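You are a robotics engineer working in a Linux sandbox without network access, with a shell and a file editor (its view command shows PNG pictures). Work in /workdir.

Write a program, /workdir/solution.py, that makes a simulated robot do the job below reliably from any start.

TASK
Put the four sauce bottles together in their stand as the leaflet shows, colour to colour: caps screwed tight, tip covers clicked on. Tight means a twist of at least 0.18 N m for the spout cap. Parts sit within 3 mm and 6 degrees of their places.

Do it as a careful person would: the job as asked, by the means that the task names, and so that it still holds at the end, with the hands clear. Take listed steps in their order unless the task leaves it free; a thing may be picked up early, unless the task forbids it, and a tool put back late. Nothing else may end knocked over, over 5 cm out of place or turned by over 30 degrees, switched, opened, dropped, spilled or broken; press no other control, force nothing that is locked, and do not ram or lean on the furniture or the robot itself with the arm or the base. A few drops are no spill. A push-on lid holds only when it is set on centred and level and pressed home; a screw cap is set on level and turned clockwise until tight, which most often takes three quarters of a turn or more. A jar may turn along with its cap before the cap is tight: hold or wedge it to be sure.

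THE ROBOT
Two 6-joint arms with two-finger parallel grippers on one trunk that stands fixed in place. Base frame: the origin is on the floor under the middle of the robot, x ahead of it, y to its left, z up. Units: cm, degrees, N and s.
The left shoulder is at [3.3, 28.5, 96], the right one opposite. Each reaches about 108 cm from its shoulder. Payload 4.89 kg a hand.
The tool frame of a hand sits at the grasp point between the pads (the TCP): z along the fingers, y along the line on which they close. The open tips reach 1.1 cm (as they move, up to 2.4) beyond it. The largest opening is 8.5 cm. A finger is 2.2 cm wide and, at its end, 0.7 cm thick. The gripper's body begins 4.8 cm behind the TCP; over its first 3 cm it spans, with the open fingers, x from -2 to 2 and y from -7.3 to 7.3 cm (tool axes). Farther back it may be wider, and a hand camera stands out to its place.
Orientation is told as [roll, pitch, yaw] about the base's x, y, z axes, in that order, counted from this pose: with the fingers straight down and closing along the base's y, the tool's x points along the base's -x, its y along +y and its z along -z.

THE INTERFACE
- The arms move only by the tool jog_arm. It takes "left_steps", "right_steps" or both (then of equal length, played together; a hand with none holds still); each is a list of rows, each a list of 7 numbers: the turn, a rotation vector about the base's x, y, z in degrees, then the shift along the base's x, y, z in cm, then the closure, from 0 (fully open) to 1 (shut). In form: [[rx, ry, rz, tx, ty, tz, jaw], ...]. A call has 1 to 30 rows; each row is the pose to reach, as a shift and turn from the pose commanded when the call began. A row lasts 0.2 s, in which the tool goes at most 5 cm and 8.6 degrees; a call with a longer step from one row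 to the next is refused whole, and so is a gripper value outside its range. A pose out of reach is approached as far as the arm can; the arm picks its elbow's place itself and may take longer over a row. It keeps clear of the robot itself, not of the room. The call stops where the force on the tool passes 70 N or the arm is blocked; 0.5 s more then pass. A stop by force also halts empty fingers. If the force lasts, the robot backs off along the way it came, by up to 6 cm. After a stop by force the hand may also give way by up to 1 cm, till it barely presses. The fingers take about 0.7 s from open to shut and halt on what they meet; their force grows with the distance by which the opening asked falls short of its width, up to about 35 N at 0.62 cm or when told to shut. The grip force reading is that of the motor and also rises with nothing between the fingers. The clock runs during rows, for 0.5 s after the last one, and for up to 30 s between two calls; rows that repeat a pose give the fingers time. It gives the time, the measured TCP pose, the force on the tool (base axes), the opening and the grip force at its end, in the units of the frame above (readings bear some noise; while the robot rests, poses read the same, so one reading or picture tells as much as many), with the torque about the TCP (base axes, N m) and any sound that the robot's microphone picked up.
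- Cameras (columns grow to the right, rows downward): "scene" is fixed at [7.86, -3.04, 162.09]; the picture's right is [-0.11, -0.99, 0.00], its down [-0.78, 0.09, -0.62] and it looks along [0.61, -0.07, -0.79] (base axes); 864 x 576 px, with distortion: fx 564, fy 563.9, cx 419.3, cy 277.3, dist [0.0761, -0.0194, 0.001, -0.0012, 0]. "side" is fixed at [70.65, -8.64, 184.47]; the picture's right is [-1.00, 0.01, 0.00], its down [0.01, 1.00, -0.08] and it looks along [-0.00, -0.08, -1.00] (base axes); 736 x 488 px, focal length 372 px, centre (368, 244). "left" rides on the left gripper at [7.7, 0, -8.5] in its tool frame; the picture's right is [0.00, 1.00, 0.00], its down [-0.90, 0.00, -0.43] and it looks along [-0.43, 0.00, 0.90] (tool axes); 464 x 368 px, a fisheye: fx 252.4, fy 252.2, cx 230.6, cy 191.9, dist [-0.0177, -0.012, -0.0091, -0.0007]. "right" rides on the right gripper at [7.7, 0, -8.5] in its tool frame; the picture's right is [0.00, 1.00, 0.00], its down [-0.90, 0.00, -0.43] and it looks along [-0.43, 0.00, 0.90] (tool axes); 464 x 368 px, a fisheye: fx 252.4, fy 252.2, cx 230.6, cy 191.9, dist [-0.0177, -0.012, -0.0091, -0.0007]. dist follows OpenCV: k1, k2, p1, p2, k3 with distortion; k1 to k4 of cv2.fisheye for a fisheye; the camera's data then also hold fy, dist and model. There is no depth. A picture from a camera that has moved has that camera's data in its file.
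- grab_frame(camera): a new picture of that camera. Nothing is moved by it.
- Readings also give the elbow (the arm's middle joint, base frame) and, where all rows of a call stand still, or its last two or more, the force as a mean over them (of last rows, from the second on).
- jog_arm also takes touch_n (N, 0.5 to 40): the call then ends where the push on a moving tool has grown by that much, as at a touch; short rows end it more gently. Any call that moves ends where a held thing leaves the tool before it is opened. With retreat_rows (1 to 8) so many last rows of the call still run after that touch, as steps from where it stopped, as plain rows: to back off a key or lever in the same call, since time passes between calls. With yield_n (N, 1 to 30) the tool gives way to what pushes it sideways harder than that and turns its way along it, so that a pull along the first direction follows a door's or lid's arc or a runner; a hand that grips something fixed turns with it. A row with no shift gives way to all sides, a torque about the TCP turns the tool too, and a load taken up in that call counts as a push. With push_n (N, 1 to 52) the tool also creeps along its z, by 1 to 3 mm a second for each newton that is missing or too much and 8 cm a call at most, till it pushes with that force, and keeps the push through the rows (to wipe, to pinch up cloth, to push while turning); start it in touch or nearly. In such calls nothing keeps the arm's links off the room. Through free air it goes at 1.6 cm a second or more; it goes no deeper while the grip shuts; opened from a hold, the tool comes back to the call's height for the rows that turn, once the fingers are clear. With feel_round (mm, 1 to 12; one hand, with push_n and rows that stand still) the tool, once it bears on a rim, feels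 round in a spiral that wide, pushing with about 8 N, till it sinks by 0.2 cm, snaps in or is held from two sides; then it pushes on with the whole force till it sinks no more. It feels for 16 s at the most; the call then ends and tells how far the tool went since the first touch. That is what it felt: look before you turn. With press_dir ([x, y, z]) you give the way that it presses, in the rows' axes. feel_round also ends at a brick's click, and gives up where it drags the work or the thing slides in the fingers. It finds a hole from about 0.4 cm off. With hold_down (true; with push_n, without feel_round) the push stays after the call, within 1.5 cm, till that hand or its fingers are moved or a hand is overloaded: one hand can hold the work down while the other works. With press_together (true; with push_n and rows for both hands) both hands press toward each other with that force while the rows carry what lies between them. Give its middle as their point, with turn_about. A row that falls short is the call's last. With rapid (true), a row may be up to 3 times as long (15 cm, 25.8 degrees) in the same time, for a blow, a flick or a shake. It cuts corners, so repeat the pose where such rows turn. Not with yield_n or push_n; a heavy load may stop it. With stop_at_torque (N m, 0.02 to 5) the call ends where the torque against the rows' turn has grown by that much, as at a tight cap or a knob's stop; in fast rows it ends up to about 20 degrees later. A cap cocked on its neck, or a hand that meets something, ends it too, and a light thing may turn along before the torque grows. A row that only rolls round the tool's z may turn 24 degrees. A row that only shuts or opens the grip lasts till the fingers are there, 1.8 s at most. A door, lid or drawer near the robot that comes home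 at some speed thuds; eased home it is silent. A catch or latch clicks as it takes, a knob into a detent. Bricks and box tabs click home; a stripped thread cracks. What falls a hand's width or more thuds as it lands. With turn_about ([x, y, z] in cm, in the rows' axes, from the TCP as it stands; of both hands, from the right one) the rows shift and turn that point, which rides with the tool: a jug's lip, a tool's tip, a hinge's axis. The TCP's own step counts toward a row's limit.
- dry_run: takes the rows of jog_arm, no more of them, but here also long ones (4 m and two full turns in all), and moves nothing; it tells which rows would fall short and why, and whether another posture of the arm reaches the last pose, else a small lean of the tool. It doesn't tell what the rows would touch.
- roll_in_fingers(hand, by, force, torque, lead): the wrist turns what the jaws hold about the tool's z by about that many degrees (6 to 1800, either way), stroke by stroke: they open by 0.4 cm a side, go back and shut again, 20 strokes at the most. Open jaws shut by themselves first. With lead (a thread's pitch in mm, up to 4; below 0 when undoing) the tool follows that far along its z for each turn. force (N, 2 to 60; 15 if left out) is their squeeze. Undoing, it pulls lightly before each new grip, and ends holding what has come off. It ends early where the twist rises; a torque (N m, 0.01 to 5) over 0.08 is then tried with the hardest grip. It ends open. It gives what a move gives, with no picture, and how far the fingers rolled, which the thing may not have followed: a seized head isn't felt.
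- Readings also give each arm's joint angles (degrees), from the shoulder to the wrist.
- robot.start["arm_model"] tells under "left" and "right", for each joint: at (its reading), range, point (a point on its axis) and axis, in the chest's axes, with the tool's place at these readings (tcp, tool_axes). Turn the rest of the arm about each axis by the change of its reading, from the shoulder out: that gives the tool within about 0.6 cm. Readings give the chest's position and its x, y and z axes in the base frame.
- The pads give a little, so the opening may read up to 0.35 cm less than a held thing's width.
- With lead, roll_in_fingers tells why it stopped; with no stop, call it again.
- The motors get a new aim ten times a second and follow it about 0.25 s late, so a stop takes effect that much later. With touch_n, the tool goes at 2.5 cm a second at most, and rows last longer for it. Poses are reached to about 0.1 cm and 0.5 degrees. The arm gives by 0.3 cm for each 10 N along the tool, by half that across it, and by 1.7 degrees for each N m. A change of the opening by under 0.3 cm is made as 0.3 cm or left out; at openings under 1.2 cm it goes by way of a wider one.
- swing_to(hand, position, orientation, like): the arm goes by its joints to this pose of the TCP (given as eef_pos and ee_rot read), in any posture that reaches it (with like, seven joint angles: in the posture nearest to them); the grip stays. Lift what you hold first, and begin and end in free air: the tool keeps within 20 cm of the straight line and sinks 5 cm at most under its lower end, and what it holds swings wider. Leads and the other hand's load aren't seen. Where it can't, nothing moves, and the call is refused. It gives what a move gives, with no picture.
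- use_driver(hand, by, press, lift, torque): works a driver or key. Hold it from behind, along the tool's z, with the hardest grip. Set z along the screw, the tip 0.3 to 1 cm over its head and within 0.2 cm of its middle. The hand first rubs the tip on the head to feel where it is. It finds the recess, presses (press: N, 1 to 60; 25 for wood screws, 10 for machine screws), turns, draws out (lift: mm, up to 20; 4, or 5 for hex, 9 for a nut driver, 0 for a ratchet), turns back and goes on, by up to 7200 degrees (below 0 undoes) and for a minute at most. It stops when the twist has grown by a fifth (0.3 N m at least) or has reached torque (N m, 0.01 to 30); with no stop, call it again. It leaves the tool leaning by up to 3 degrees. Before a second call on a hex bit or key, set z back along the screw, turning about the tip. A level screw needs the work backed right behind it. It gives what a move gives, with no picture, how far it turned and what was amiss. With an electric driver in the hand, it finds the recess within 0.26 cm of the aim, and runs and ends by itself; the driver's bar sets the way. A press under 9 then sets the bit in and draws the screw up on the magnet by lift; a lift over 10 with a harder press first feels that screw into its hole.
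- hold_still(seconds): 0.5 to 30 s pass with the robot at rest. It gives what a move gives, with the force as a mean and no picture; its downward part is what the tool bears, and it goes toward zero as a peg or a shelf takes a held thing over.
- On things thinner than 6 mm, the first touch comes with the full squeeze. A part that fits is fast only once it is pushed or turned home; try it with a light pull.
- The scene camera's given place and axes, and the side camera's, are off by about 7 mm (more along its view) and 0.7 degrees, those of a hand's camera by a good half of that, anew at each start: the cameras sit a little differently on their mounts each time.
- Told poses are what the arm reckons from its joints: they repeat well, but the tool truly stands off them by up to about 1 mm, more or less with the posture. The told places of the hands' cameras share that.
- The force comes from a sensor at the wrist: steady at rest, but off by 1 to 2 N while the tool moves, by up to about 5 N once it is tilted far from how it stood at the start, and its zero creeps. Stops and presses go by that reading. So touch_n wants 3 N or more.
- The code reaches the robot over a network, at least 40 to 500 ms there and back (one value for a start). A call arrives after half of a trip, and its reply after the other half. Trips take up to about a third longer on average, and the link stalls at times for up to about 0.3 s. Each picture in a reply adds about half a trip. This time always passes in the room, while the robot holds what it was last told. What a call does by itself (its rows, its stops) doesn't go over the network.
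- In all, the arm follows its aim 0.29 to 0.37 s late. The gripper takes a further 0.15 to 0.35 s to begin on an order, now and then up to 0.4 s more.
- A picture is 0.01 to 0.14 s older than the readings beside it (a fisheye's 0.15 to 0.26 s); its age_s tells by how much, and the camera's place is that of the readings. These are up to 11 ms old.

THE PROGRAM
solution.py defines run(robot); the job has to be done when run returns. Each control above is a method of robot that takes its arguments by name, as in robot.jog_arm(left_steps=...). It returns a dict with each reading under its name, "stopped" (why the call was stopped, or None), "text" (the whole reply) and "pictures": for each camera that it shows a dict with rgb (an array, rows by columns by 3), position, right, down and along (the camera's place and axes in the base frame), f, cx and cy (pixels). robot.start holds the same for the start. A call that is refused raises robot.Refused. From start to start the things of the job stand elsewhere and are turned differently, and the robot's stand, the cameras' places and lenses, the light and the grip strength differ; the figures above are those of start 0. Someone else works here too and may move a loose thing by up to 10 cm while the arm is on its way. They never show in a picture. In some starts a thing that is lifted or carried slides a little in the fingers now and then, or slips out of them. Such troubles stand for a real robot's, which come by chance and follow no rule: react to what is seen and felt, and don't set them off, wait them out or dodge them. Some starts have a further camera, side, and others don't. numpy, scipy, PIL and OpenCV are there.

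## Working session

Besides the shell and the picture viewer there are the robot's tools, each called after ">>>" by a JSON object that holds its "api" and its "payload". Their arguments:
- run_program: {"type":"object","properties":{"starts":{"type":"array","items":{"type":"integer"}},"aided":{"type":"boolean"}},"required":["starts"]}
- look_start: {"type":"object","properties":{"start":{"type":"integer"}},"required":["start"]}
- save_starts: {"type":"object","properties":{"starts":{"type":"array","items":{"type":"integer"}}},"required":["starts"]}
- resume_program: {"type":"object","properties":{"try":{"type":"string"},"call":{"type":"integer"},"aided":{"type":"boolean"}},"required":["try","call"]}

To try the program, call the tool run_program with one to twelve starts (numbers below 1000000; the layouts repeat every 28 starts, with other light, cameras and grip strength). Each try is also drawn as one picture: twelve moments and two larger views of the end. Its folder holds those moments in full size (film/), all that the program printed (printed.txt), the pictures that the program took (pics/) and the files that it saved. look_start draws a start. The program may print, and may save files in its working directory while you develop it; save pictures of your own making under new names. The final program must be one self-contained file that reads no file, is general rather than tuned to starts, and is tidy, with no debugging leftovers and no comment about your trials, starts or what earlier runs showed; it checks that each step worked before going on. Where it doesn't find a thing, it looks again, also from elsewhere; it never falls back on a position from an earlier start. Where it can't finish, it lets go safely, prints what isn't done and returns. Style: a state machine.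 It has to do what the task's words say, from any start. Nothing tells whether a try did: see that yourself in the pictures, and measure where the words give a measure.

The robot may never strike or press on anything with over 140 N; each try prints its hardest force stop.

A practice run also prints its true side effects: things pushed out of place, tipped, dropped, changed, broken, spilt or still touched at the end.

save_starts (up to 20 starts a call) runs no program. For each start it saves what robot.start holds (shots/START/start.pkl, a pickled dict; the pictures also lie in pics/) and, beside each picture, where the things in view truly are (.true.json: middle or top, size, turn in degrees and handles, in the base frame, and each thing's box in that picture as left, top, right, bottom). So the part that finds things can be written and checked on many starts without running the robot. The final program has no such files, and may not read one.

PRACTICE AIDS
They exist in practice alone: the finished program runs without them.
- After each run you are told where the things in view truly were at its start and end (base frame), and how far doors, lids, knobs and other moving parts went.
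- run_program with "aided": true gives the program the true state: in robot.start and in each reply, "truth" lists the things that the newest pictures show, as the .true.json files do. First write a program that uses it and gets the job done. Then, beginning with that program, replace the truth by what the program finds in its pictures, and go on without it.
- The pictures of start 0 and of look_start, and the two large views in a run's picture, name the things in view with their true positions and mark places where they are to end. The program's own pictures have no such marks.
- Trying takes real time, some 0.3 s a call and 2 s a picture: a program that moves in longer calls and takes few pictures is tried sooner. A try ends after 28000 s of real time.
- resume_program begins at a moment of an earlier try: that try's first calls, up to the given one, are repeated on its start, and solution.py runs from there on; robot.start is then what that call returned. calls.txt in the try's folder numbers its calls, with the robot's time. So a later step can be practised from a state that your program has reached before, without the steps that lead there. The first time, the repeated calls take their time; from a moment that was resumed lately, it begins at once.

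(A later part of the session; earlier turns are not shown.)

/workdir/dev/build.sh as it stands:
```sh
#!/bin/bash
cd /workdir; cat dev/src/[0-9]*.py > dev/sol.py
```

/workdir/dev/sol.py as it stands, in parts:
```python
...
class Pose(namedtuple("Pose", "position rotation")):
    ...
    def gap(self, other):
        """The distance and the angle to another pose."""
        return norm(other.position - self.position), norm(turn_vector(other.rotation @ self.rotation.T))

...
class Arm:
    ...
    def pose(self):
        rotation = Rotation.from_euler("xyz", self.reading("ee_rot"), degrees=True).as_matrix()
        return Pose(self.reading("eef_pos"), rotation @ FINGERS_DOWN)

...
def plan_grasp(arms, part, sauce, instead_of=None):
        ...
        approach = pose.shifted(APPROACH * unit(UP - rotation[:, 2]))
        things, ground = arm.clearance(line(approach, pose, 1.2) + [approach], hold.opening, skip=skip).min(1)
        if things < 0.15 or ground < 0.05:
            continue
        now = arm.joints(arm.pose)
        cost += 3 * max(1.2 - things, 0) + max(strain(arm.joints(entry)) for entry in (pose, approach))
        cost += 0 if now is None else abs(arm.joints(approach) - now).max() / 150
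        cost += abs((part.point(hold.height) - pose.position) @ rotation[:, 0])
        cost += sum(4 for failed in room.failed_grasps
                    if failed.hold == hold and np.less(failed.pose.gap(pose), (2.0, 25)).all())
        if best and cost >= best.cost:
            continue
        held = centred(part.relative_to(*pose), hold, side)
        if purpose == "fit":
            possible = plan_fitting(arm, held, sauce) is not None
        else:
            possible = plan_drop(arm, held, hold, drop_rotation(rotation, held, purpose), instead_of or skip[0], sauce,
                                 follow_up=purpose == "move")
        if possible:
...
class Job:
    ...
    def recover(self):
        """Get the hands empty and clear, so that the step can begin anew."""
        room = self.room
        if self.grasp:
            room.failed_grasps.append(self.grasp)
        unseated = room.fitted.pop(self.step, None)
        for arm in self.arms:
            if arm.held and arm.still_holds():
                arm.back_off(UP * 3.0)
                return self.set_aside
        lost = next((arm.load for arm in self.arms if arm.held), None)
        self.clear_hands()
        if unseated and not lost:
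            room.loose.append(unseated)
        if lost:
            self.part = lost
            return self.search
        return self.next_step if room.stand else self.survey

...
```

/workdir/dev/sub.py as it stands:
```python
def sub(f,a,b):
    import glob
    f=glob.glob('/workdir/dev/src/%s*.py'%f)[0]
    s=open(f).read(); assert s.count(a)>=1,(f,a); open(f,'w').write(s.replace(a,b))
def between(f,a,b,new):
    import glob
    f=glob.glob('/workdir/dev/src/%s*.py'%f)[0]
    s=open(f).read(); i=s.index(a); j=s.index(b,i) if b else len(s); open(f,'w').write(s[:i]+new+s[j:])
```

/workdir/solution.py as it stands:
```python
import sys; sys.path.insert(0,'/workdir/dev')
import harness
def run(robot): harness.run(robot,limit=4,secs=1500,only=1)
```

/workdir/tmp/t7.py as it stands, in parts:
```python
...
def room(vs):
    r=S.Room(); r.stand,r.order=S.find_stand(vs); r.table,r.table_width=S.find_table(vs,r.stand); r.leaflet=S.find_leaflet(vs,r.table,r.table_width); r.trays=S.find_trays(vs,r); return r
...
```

```bash
cd /workdir/dev; python - <<'E'
from sub import *
sub('8_','room.failed_grasps.append(self.grasp)','room.failed_grasps.append((self.grasp.hold, self.grasp.pose))')
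sub('7_','''        cost += sum(4 for failed in room.failed_grasps
                    if failed.hold == hold and np.less(failed.pose.gap(pose), (2.0, 25)).all())
''','''        cost += sum(4 for way, place in room.failed_grasps if way == hold and np.less(place.gap(pose), (2.0, 25)).all())
''')
E
./build.sh; rm -f $(for d in ../runs/035*; do ls $d/log/[0-9]*.pkl | tail -1; done)
cat > t.sh <<'E'
#!/bin/bash
# t.sh run lo hi : short trace
awk -v a=$2 -v b=$3 '$1>=a && $1<=b' /workdir/runs/$1*/trace.txt | sed -E "s/'turn_about': array\(\[[^]]*\]\),? ?//; s/stopped in row/STOP/; s/\((left|right) hand\): the//; s/; the commanded pose.*one//; s/ +/ /g; s/\{\} //; s/ force on the tool changed by//" | cut -c1-${4:-200}
E
chmod +x t.sh; ./t.sh 035_start29 113 200
```

```text
113 set_on r 20 [ 0. 0. 0. -0. -0. -2.25 1. ] {'touch_n': 4} -> [70.72, 11.21, 88.39] [0.2, -0.3, 41.9] F [0.0, -0.5, 0.8] T [0.07, 0.03, 0.03] w 4.49 STOP 13 as much as was asked; the commanded pose 
114 run_down r 12 [ -0. -0. -170. 0. 0. 0. 1.] {'push_n': 12} -> [70.88, 11.4, 88.24] [0.4, -0.1, -128.2] F [0.0, -1.7, 11.3] T [-0.11, 0.02, 0.03] w 4.49 t 242.6
115 run_down r 3 [0. 0. 0. 0. 0. 0. 0.37] -> [70.88, 11.4, 88.26] [0.5, -0.2, -128.3] F [0.3, -0.2, -0.7] T [0.04, 0.05, 0.01] w 5.37 t 244.7
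116 run_down r 2 [0. 0. 0. 0. 0. 0.7 0.37] -> [70.78, 11.4, 88.25] [0.5, -0.2, -128.2] F [0.3, -0.4, 0.0] T [0.07, 0.05, 0.01] w 5.37 t 245.8
117 run_down r 20 [ 0. 0. 310. 0. 0. 0. 0.37] -> [70.84, 11.35, 88.23] [0.4, -0.5, -178.2] F [0.3, -0.3, -0.4] T [0.06, 0.05, 0.0] w 5.37 t 250.5
118 run_down r 2 [ 0.42 -0.49 0. -0.09 -0.04 -0.39 0.37] -> [70.73, 11.35, 87.86] [-0.1, 0.1, -178.2] F [0.4, -0.4, -0.2] T [0.08, 0.05, 0.01] w 5.37 t 251.6
119 run_down r 3 [0. 0. 0. 0. 0. 0. 1.] -> [70.73, 11.35, 87.88] [-0.2, 0.1, -178.2] F [0.1, -0.4, -0.1] T [0.09, 0.03, 0.01] w 4.49 t 253.5
120 run_down r 20 [ -0. -0. -310. 0. 0. 0. 1.] {'push_n': 12} -> [70.76, 11.33, 87.58] [-0.3, 0.3, -128.3] F [-1.3, -1.5, 11.9] T [0.1, 0.35, 0.03] w 4.49 t 258.3
121 run_down r 3 [0. 0. 0. 0. 0. 0. 0.37] -> [70.77, 11.32, 87.6] [-0.3, 0.3, -128.4] F [0.2, -0.5, -0.1] T [0.09, 0.04, 0.01] w 5.39 t 260.4
122 run_down r 2 [0. 0. 0. 0. 0. 0.7 0.37] -> [70.68, 11.32, 87.61] [-0.3, 0.3, -128.4] F [0.1, -0.2, -0.4] T [0.05, 0.02, 0.01] w 5.39 t 261.5
123 run_down r 20 [ 0. 0. 310. 0. 0. 0. 0.37] -> [70.74, 11.37, 87.58] [-0.1, 0.3, -178.3] F [0.3, -0.3, -0.5] T [0.05, 0.07, 0.01] w 5.39 t 266.2
124 run_down r 2 [-0.11 0.3 -0. 0.01 -0.06 0.26 0.37] -> [70.78, 11.26, 87.87] [-0.2, -0.2, -178.3] F [0.3, 0.0, -1.1] T [0.01, 0.05, -0.01] w 5.39 t 267.3
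125 run_down r 3 [0. 0. 0. 0. 0. 0. 1.] -> [70.78, 11.26, 87.87] [-0.2, -0.2, -178.3] F [0.4, 0.2, -1.0] T [-0.03, 0.06, -0.01] w 4.49 t 269.2
126 run_down r 20 [ -0. -0. -310. 0. 0. 0. 1.] {'push_n': 12} -> [70.83, 11.33, 87.59] [0.2, 0.1, -128.3] F [-0.7, -1.1, 11.8] T [-0.05, 0.09, 0.01] w 4.49 t 274.0
127 run_down r 3 [0. 0. 0. 0. 0. 0. 0.37] -> [70.83, 11.33, 87.62] [0.2, 0.1, -128.3] F [0.3, -0.1, -0.4] T [0.03, 0.03, 0.0] w 5.37 t 276.1
128 run_down r 2 [0. 0. 0. 0. 0. 0.7 0.37] -> [70.83, 11.32, 87.62] [-0.2, -0.2, -128.3] F [0.2, -0.4, -0.5] T [0.08, 0.03, -0.01] w 5.37 t 277.2
129 run_down r 20 [ 0. 0. 310. 0. 0. 0. 0.37] -> [70.73, 11.26, 87.6] [-0.1, -0.1, -178.3] F [-0.2, -0.3, -0.7] T [0.07, -0.02, -0.02] w 5.37 t 281.9
130 run_down r 2 [-0.1 -0.1 0. 0.02 0.05 0.24 0.37] -> [70.76, 11.35, 87.81] [-0.1, -0.1, -178.4] F [0.3, -0.2, -0.7] T [0.05, 0.03, -0.01] w 5.37 t 283.0
131 run_down r 3 [0. 0. 0. 0. 0. 0. 1.] -> [70.76, 11.35, 87.82] [-0.1, -0.1, -178.4] F [0.4, -0.3, -0.4] T [0.05, 0.06, -0.01] w 4.4 t 285.4
132 run_down r 20 [ -0. -0. -310. 0. 0. 0. 1.] {'push_n': 12} -> [70.77, 11.32, 87.53] [0.2, 0.1, -128.3] F [0.3, -1.1, 12.8] T [0.01, 0.25, 0.01] w 4.4 t 290.1
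133 run_down r 3 [0. 0. 0. 0. 0. 0. 0.37] -> [70.77, 11.32, 87.56] [0.2, 0.1, -128.3] F [1.0, -0.2, -0.2] T [0.04, 0.15, 0.0] w 5.43 t 292.2
134 run_down r 2 [0. 0. 0. 0. 0. 0.7 0.37] -> [70.77, 11.32, 87.55] [0.2, 0.1, -128.3] F [1.0, -0.3, -0.3] T [0.04, 0.15, -0.01] w 5.43 t 293.3
135 run_down r 11 [ 0. 0. 150. 0. 0. 0. 0.37] -> [70.72, 11.31, 87.53] [0.0, 0.0, 21.6] F [0.6, -0.2, -0.5] T [0.03, 0.07, 0.0] w 5.43 t 296.2
136 run_down r 2 [0. 0. 0. 0.03 0. 0.31 0.37] -> [70.72, 11.32, 87.83] [0.0, 0.0, 21.5] F [0.4, 0.2, -0.9] T [-0.02, 0.08, -0.01] w 5.43 t 297.4
137 run_down r 3 [0. 0. 0. 0. 0. 0. 1.] -> [70.72, 11.32, 87.84] [-0.1, 0.0, 21.5] F [0.3, 0.1, -0.9] T [-0.01, 0.06, -0.02] w 4.49 t 299.1
138 run_down r 11 [ -0. -0. -150. 0. 0. 0. 1.] {'push_n': 12} -> [70.96, 11.36, 87.65] [0.2, 0.6, -128.2] F [0.5, 0.6, 12.4] T [-0.03, -0.04, 0.01] w 4.49 t 302.0
139 run_down r 3 [0. 0. 0. 0. 0. 0. 0.37] -> [70.97, 11.36, 87.62] [0.2, 0.6, -128.3] F [0.3, -0.2, -0.5] T [0.04, 0.05, 0.01] w 5.37 t 304.1
140 run_down r 5 [0. 0. 0. 0. 0. 6. 0.37] -> [70.84, 11.29, 92.9] [0.1, -0.1, -128.3] F [0.5, -0.3, -1.1] T [0.04, 0.08, -0.02] w 5.37 t 305.8
141 check_fit r 3 [0. 0. 0. 0. 0. 0. 0.3] -> [70.84, 11.29, 92.89] [0.1, -0.1, -128.3] F [0.7, -0.1, -0.9] T [0.02, 0.1, -0.02] w 5.96 t 307.3
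142 check_fit picture right
143 hold_bottle r 20 [ -6.11 -42.57 96.9 2.5 -0.26 5.06 0.32] -> [73.3, 11.01, 97.92] [36.3, -12.3, -31.3] F [-1.0, -0.8, 0.4] T [0.08, -0.08, 0.02] w 5.96 t 312.7
144 hold_bottle r 20 [-25.72 -51.67 44.75 -8.02 -4.65 -14.83 0.32] -> [65.27, 6.37, 83.09] [0.0, -62.1, 41.9] F [-1.0, -1.4, 1.4] T [-0.03, 0.07, 0.11] w 5.96 t 317.4
145 hold_bottle l 20 [ 0.08 -0.16 13.27 34.61 -18.44 -6.37 0.33] -> [64.63, 36.46, 105.6] [0.1, -0.1, 13.7] F [-0.3, 0.7, 0.6] T [-0.09, -0.04, 0.02] w 5.72 t 322.1
146 hold_bottle l 11 [ -0.12 0.07 5.94 6.12 -25.15 -12.06 0.33] -> [70.76, 11.35, 93.52] [-0.1, 0.3, 19.4] F [-0.6, 0.7, 1.1] T [-0.07, -0.1, 0.01] w 5.72 t 325.0
147 hold_bottle picture left
148 hold_bottle r 6 [-0.07 0.07 0.22 4.59 4.14 -3.29 0.32] {'touch_n': 6.0} -> [69.85, 10.55, 79.84] [0.0, -62.1, 41.9] F [-1.0, -1.9, 1.0] T [0.02, 0.02, 0.15] w 5.96 t 328.9
149 hold_bottle r 3 [0. 0. 0. 0. 0. 0. 0.46] -> [69.84, 10.55, 79.84] [0.1, -62.1, 41.9] F [-1.1, -1.6, 1.2] T [-0.01, 0.06, 0.13] w 4.95 t 330.6
150 tighten l 5 [ 0.19 -0.25 0.24 -0.01 -0.03 -5.98 0.33] {'touch_n': 6.0} -> [70.78, 11.36, 87.57] [-0.3, -0.1, 19.9] F [-0.2, 0.5, 0.9] T [-0.05, -0.03, 0.03] w 5.72 t 333.9
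151 tighten l 3 [0. 0. 0. 0. 0. 0. 1.] -> [70.76, 11.38, 87.59] [-0.1, -0.2, 19.9] F [-0.6, 0.4, 1.5] T [0.08, 0.06, 0.2] w 4.49 t 336.2
152 tighten l 3 [-0. -0. -2. 0. 0. 0. 1.] -> [70.78, 11.39, 87.59] [-0.1, -0.2, 18.2] F [0.5, 1.2, 0.8] T [-0.08, -0.02, 0.2] w 4.49 t 337.5
153 tighten l 3 [-0. -0. -2. 0. 0. 0. 1.] -> [70.8, 11.4, 87.6] [0.0, -0.3, 16.4] F [0.3, 0.8, 0.8] T [0.18, -0.09, 0.27] w 4.49 t 338.8
154 tighten l 3 [-0. -0. -2. 0. 0. 0. 1.] -> [70.79, 11.4, 87.6] [0.1, -0.3, 14.1] F [0.1, 0.7, 0.6] T [0.0, -0.04, 0.2] w 4.49 t 340.1
155 tighten l 3 [-0. -0. -2. 0. 0. 0. 1.] -> [70.8, 11.4, 87.61] [0.1, -0.3, 12.3] F [-0.4, 0.5, 0.9] T [-0.02, -0.07, 0.18] w 4.49 t 341.4
156 tighten l 3 [-0. -0. -2. 0. 0. 0. 1.] -> [70.8, 11.37, 87.61] [0.2, -0.3, 10.4] F [-0.8, 0.3, 1.2] T [0.03, -0.01, 0.32] w 4.49 t 342.8
157 tighten l 3 [0. 0. 0. 0. 0. 0. 0.33] -> [70.8, 11.37, 87.6] [0.2, -0.3, 9.9] F [-0.8, 0.1, 0.6] T [-0.01, -0.12, 0.01] w 5.63 t 344.5
158 tighten l 5 [0. 0. 0. 0. 0. 6. 0.33] -> [70.76, 11.35, 93.56] [0.2, -0.3, 9.9] F [-0.8, 0.2, 0.4] T [0.0, -0.13, 0.0] w 5.63 t 346.2
159 tighten r 3 [0. 0. 0. 0. 0. 0. 0.32] -> [69.82, 10.48, 79.84] [-0.1, -62.0, 42.2] F [-0.7, -1.5, 0.7] T [0.04, 0.01, 0.14] w 5.81 t 347.9
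160 tighten r 5 [ 0. 0. 0. -4.58 -4.15 3.29 0.32] -> [65.32, 6.39, 83.08] [-0.1, -62.0, 42.2] F [-0.3, -1.7, 0.8] T [0.02, 0.07, 0.17] w 5.81 t 349.6
161 find_part l 20 [ -0.12 0.29 -6.76 -25.49 42.14 19.14 0.33] -> [45.28, 53.48, 112.68] [-0.3, -0.1, 3.2] F [-0.4, 0.5, 1.1] T [-0.03, -0.06, 0.0] w 5.63 t 355.1
162 find_part l 11 [ 0.3 0.11 -3.2 -15.28 1.52 -0.68 0.33] -> [30.08, 54.91, 112.02] [0.0, 0.4, 0.0] F [-0.4, 0.8, 0.7] T [-0.08, -0.07, 0.01] w 5.63 t 358.0
163 find_part r 20 [-20.34 52.39 -34.36 28.32 -27.96 5.2 0.3 ] -> [93.55, -21.56, 88.34] [2.0, -6.6, 3.7] F [0.2, -0.2, -0.4] T [0.03, 0.03, 0.0] w 6.07 t 362.8
164 find_part r 8 [-2.21 6.53 -3.81 -0.63 -4.62 -7.08 0.3 ] -> [92.98, -26.21, 81.25] [-0.2, -0.1, -0.1] F [0.6, -0.1, -0.2] T [0.04, 0.09, 0.0] w 6.07 t 365.1
165 find_part picture right
166 pick_up r 17 [ 0.15 0.18 48.53 -1.17 -0.18 -0.67 0.67] -> [91.79, -26.38, 80.55] [-0.1, 0.1, 48.5] F [0.5, -0.4, -0.2] T [0.07, 0.08, 0.01] w 2.79 t 370.2
167 pick_up picture right
168 pick_up r 4 [ 0.14 0.01 0.51 0. -0.01 -4.47 0.67] {'touch_n': 6.0} -> [91.81, -26.39, 76.04] [-0.1, 0.1, 49.0] F [0.5, -0.2, 0.5] T [0.04, 0.06, 0.0] w 2.79 t 374.3
169 pick_up r 13 [ 0. 0. 0. -0. -0. -0.7 0.67] {'touch_n': 4} -> [91.83, -26.38, 75.81] [-0.1, 0.1, 49.0] F [0.3, -0.2, 1.1] T [0.05, 0.03, 0.0] w 2.79 STOP 10 as much as was asked; the commanded pose
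170 pick_up r 3 [0. 0. 0. 0. 0. 0. 1.] -> [91.82, -26.36, 75.86] [0.0, 0.1, 49.0] F [0.1, -0.2, 2.8] T [0.08, 0.0, 0.0] w 1.8 t 379.0
171 pick_up r 4 [0. 0. 0. 0. 0. 4.5 1. ] -> [91.78, -26.38, 80.31] [0.0, 0.1, 49.0] F [0.4, -0.1, -0.8] T [0.04, 0.06, -0.02] w 1.8 t 380.5
172 set_aside r 20 [ -0. -0. 60. -32.79 30.59 10.73 1. ] -> [59.04, 4.19, 91.04] [0.1, -0.2, 109.0] F [0.5, 0.1, -0.1] T [0.01, 0.07, -0.01] w 1.8 t 385.4
173 set_aside r 6 [ -0.25 -0.19 -0. -0.05 0.02 -10.96 1. ] -> [58.97, 4.24, 80.06] [-0.2, 0.4, 109.0] F [0.3, -0.5, 0.3] T [0.09, 0.05, 0.01] w 1.8 t 387.2
174 set_aside r 8 [ 0. 0. 0. -0. -0. -3.3 1. ] {'touch_n': 4} -> [59.0, 4.24, 76.76] [-0.2, 0.4, 109.0] F [0.1, 0.0, 0.3] T [0.02, 0.02, 0.01] w 1.8 t 389.6
175 set_aside r 16 [ 0. 0. 0. -0. -0. -2.2 1. ] {'touch_n': 4} -> [59.0, 4.24, 75.27] [-0.1, 0.4, 109.0] F [0.4, -0.5, 0.3] T [0.09, 0.06, 0.01] w 1.8 STOP 13 as much as was asked; the commanded pose 
176 set_aside r 3 [0. 0. 0. 0. 0. 0. 0.67] -> [59.0, 4.24, 75.27] [-0.1, 0.4, 109.0] F [0.5, -0.4, 0.0] T [0.08, 0.07, 0.01] w 2.79 t 394.5
177 set_aside r 4 [ 0. 0. 0. -0.01 0.01 4.5 0.67] -> [59.01, 4.21, 79.73] [-0.1, 0.4, 109.0] F [0.9, -0.4, -1.0] T [0.07, 0.12, 0.0] w 2.79 t 396.0
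178 find_part r 20 [ 0.44 -0.05 -79. 0.84 0.5 0.93 0.3 ] -> [59.79, 4.69, 80.71] [-0.1, 0.0, 30.2] F [0.6, -0.4, 0.2] T [0.07, 0.09, 0.0] w 6.01 t 400.8
179 find_part r 2 [ 0.09 0.05 -0.2 0.06 0.02 -0.05 0.3 ] -> [59.88, 4.7, 80.63] [0.3, -0.3, 29.7] F [0.5, -0.6, -0.1] T [0.1, 0.08, 0.01] w 6.01 t 401.9
180 find_part picture right
181 pick_up r 18 [ 17.63 -41.17 -11.8 -3.47 -1.29 -1.83 0.68] -> [56.34, 3.44, 78.85] [-0.6, -44.9, 17.8] F [-0.2, -1.6, 1.5] T [0.11, 0.13, 0.2] w 2.73 t 406.6
182 pick_up picture right
183 pick_up r 2 [ 0.43 0.03 0.51 0.09 -0.05 -0.04 0.68] -> [56.45, 3.4, 78.74] [0.1, -45.1, 17.9] F [-0.3, -1.5, 1.4] T [0.11, 0.1, 0.19] w 2.73 t 408.2
184 pick_up r 4 [-0.1 0.07 -0.09 1.62 0.52 -4.08 0.68] {'touch_n': 6.0} -> [58.1, 3.96, 74.67] [0.1, -45.1, 17.9] F [-0.4, -1.8, 1.3] T [0.15, 0.09, 0.22] w 2.73 t 410.9
185 pick_up r 3 [0. 0. 0. 0. 0. 0. 1.] -> [58.1, 3.95, 74.69] [0.3, -44.6, 17.7] F [-0.2, -1.6, 1.9] T [0.1, 0.15, 0.18] w 1.41 t 412.8
186 pick_up r 4 [ 0. 0. 0. -1.62 -0.53 4.16 1. ] -> [56.46, 3.35, 78.8] [0.3, -44.6, 17.7] F [-0.1, -1.4, 1.1] T [0.12, 0.09, 0.15] w 1.41 t 414.3
187 bring r 20 [ 64.47 40.73 -63.89 7.22 2.46 13.55 1. ] -> [63.74, 5.85, 92.4] [38.3, 17.8, -67.3] F [-1.0, -1.1, 0.8] T [0.06, -0.05, 0.03] w 1.41 t 419.0
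188 bring r 10 [ 29.26 30.82 -32.92 3.49 0.02 2.7 1. ] -> [67.16, 5.91, 95.11] [-0.2, 45.2, -123.2] F [-1.3, -0.7, 0.4] T [0.02, -0.1, -0.03] w 1.41 t 421.8
189 bring picture right
190 recover r 3 [0. 0. 0. 0. 0. 0. 1.] -> [67.16, 5.91, 95.11] [-0.2, 45.2, -123.2] F [-1.2, -0.7, 0.5] T [0.02, -0.1, -0.03] w 1.41 t 423.3
191 recover r 3 [0. 0. 0. 0. 0. 3. 1.] -> [67.17, 5.92, 98.14] [-0.2, 45.2, -123.2] F [-0.8, -0.6, 0.4] T [0.03, -0.06, -0.02] w 1.41 t 424.6
192 set_aside r 20 [ -0.17 -0.23 103.06 -6.1 -2.31 -13.58 1. ] -> [61.05, 3.59, 84.49] [-0.1, 44.7, -20.1] F [1.1, 1.0, -1.2] T [-0.07, 0.23, 0.11] w 1.41 t 429.4
193 set_aside r 4 [ 0.17 0.26 0.03 -0.2 -0.06 -5.38 1. ] -> [60.92, 3.5, 79.13] [0.4, 45.0, -19.6] F [1.3, 1.4, -1.2] T [-0.11, 0.26, 0.12] w 1.41 t 430.9
194 set_aside r 8 [ 0. 0. 0. -0. -0. -3.3 1. ] {'touch_n': 4} -> [60.9, 3.48, 75.85] [0.4, 45.0, -19.6] F [0.9, 0.8, -0.9] T [-0.04, 0.17, 0.07] w 1.41 t 433.2
195 set_aside r 16 [ 0. 0. 0. -0. -0. -2.2 1. ] {'touch_n': 4} -> [60.91, 3.51, 74.45] [0.4, 45.0, -19.7] F [0.7, 1.1, -0.7] T [-0.07, 0.24, 0.1] w 1.41 STOP 13 as much as was asked; the commanded pos
196 set_aside r 3 [0. 0. 0. 0. 0. 0. 0.68] -> [60.91, 3.51, 74.45] [0.4, 45.0, -19.6] F [1.3, 1.0, -1.0] T [-0.07, 0.23, 0.1] w 2.75 t 438.1
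197 set_aside r 4 [ 0. 0. 0. 1.62 -0.59 4.16 0.68] -> [62.48, 2.88, 78.58] [0.4, 45.0, -19.7] F [1.3, 1.0, -1.7] T [-0.05, 0.3, 0.09] w 2.75 t 439.6
198 find_part r 20 [ 3.77 -46.24 47.21 -2.63 1.83 2.32 0.3 ] -> [59.84, 4.77, 80.9] [-0.1, 0.3, 29.8] F [0.8, -0.5, 0.3] T [0.1, 0.12, 0.0] w 5.96 t 444.9
199 find_part r 1 [ 0.24 -0.21 0.2 0.01 -0.06 0. 0.3 ] -> [59.83, 4.66, 80.93] [0.0, -0.4, 30.3] F [0.5, -0.1, 0.0] T [0.03, 0.09, 0.0] w 5.96 t 445.8
```

```bash
cd /workdir/dev && ls && wc -l src/* && cat use.sh build.sh t.sh z.py m.py
```

```text
__pycache__
ba.py
build.sh
crop.py
ev.py
harness.py
kin.py
lay.py
learnhand.py
m.py
mont.py
p.sh
probe.py
sol.py
src
sub.py
t.sh
use.sh
vis.py
z.py
   217 src/1_base.py
   241 src/2_parts.py
   183 src/3_vision.py
   221 src/4_survey.py
   231 src/5_fits.py
   290 src/6_arm.py
   265 src/7_plan.py
   483 src/8_job.py
  2131 total
#!/bin/bash
# use.sh 'keyword arguments of harness.run'
cd /workdir; dev/build.sh
cat > solution.py <<F
import sys; sys.path.insert(0,'/workdir/dev')
import harness
def run(robot): harness.run(robot,$1)
F
#!/bin/bash
cd /workdir; cat dev/src/[0-9]*.py > dev/sol.py
#!/bin/bash
# t.sh run lo hi : short trace
awk -v a=$2 -v b=$3 '$1>=a && $1<=b' /workdir/runs/$1*/trace.txt | sed -E "s/'turn_about': array\(\[[^]]*\]\),? ?//; s/stopped in row/STOP/; s/\((left|right) hand\): the//; s/; the commanded pose.*one//; s/ +/ /g; s/\{\} //; s/ force on the tool changed by//" | cut -c1-${4:-200}
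"z.py run n... : zoom on the job's part, with the colour mask beside it"
from m import *
run=sys.argv[1]; ims=[]
for n in map(int,sys.argv[2:]):
    e=entry(run,n); v=view(e); p=e['held'].carried(*pose(e)) if e['held'] else e['room'].fitted.get((e['kind'],e['sauce']),e['part'])
    half=int(np.clip(1.5*p.shape.size/v.scale(p.middle)+10,30,110)); sc=300/half/2
    ims.append(show(e,sc,[p],centre=p.middle,half=half))
    if p.colour in v.colours:
        e2=dict(e,pic=dict(e['pic'],rgb=(v.colours[p.colour][...,None]*160+v.open[...,None]*60*np.ones(3)).astype('u1'))); ims.append(show(e2,sc,centre=p.middle,half=half))
save(ims,6)
import sys,pickle,cv2,numpy as np,glob,os
sys.path.insert(0,'/workdir/dev'); import sol as S
np.set_printoptions(precision=2,suppress=True,linewidth=200)
def rundir(run): return sorted(glob.glob(f'/workdir/runs/{run}*'))[0]
def entries(run): return [pickle.load(open(f,'rb')) for f in sorted(glob.glob(rundir(run)+'/log/[0-9]*.pkl'))]
def entry(run,n): return pickle.load(open(rundir(run)+f'/log/{n:04d}.pkl','rb'))
def pose(e):
    h=e['cam']; return S.Pose(np.array(e['read'][h+'_eef_pos']),S.Rotation.from_euler('xyz',e['read'][h+'_ee_rot'],degrees=True).as_matrix()@S.FINGERS_DOWN)
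def view(e):
    l=S.Lens(e['pic'])
    if e['mount']: l.mount,l.white=e['mount']
    return S.View(e['pic'],l,e['read'][e['cam']+'_opening'])
def save(ims,cols,name='a'):
    ims=list(ims); H=max(i.shape[0] for i in ims); W=max(i.shape[1] for i in ims)
    ims=[np.pad(i,((0,H-i.shape[0]),(0,W-i.shape[1]),(0,0))) for i in ims]
    cols=min(cols,len(ims))
    while len(ims)%cols: ims.append(ims[0]*0)
    cv2.imwrite(f'/workdir/tmp/{name}.png',np.vstack([np.hstack(ims[r:r+cols]) for r in range(0,len(ims),cols)])[...,::-1])
def show(e,sc=1,parts=(),pts=None,centre=None,half=60,g=0.8):
    v=view(e); im=(255*(e['pic']['rgb']/255)**g).astype('u1'); o=np.zeros(2)
    if centre is not None:
        c=v.project(np.array(centre,float)).round().astype(int); c=np.clip(c,half,[464-half,368-half]); o=c-half; im=im[o[1]:o[1]+2*half,o[0]:o[0]+2*half]
    im=cv2.resize(im,None,fx=sc,fy=sc,interpolation=cv2.INTER_CUBIC)
    P=[]
    for p in parts:
        a,b=S.across(p.axis); t=np.radians(np.arange(0,360,10))[:,None]
        rings=[(r,h) for r,h in p.shape.outline if r>0] if p.kind!='seal' else [(1.8,.25),(2.3,.25)]
        P+=[p.point(h)+r*(a*np.cos(t)+b*np.sin(t)) for r,h in rings]
    if pts is not None: P.append(np.reshape(pts,(-1,3)))
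    if P:
        for q in (v.project(np.vstack(P))-o+0.5)*sc-0.5: cv2.circle(im,tuple(int(round(x)) for x in q),0 if sc<2 else 1,(255,0,255),-1)
    cv2.putText(im,e['tag'],(5,14),0,0.45,(0,255,0),1); return im
if __name__=='__main__':
    run=sys.argv[1]; sc=float(sys.argv[2]); cols=int(sys.argv[3]); ns=[int(x) for x in sys.argv[4:]]
    E=[entry(run,n) for n in ns] if ns else entries(run)
    save([show(e,sc) for e in E],cols)
```

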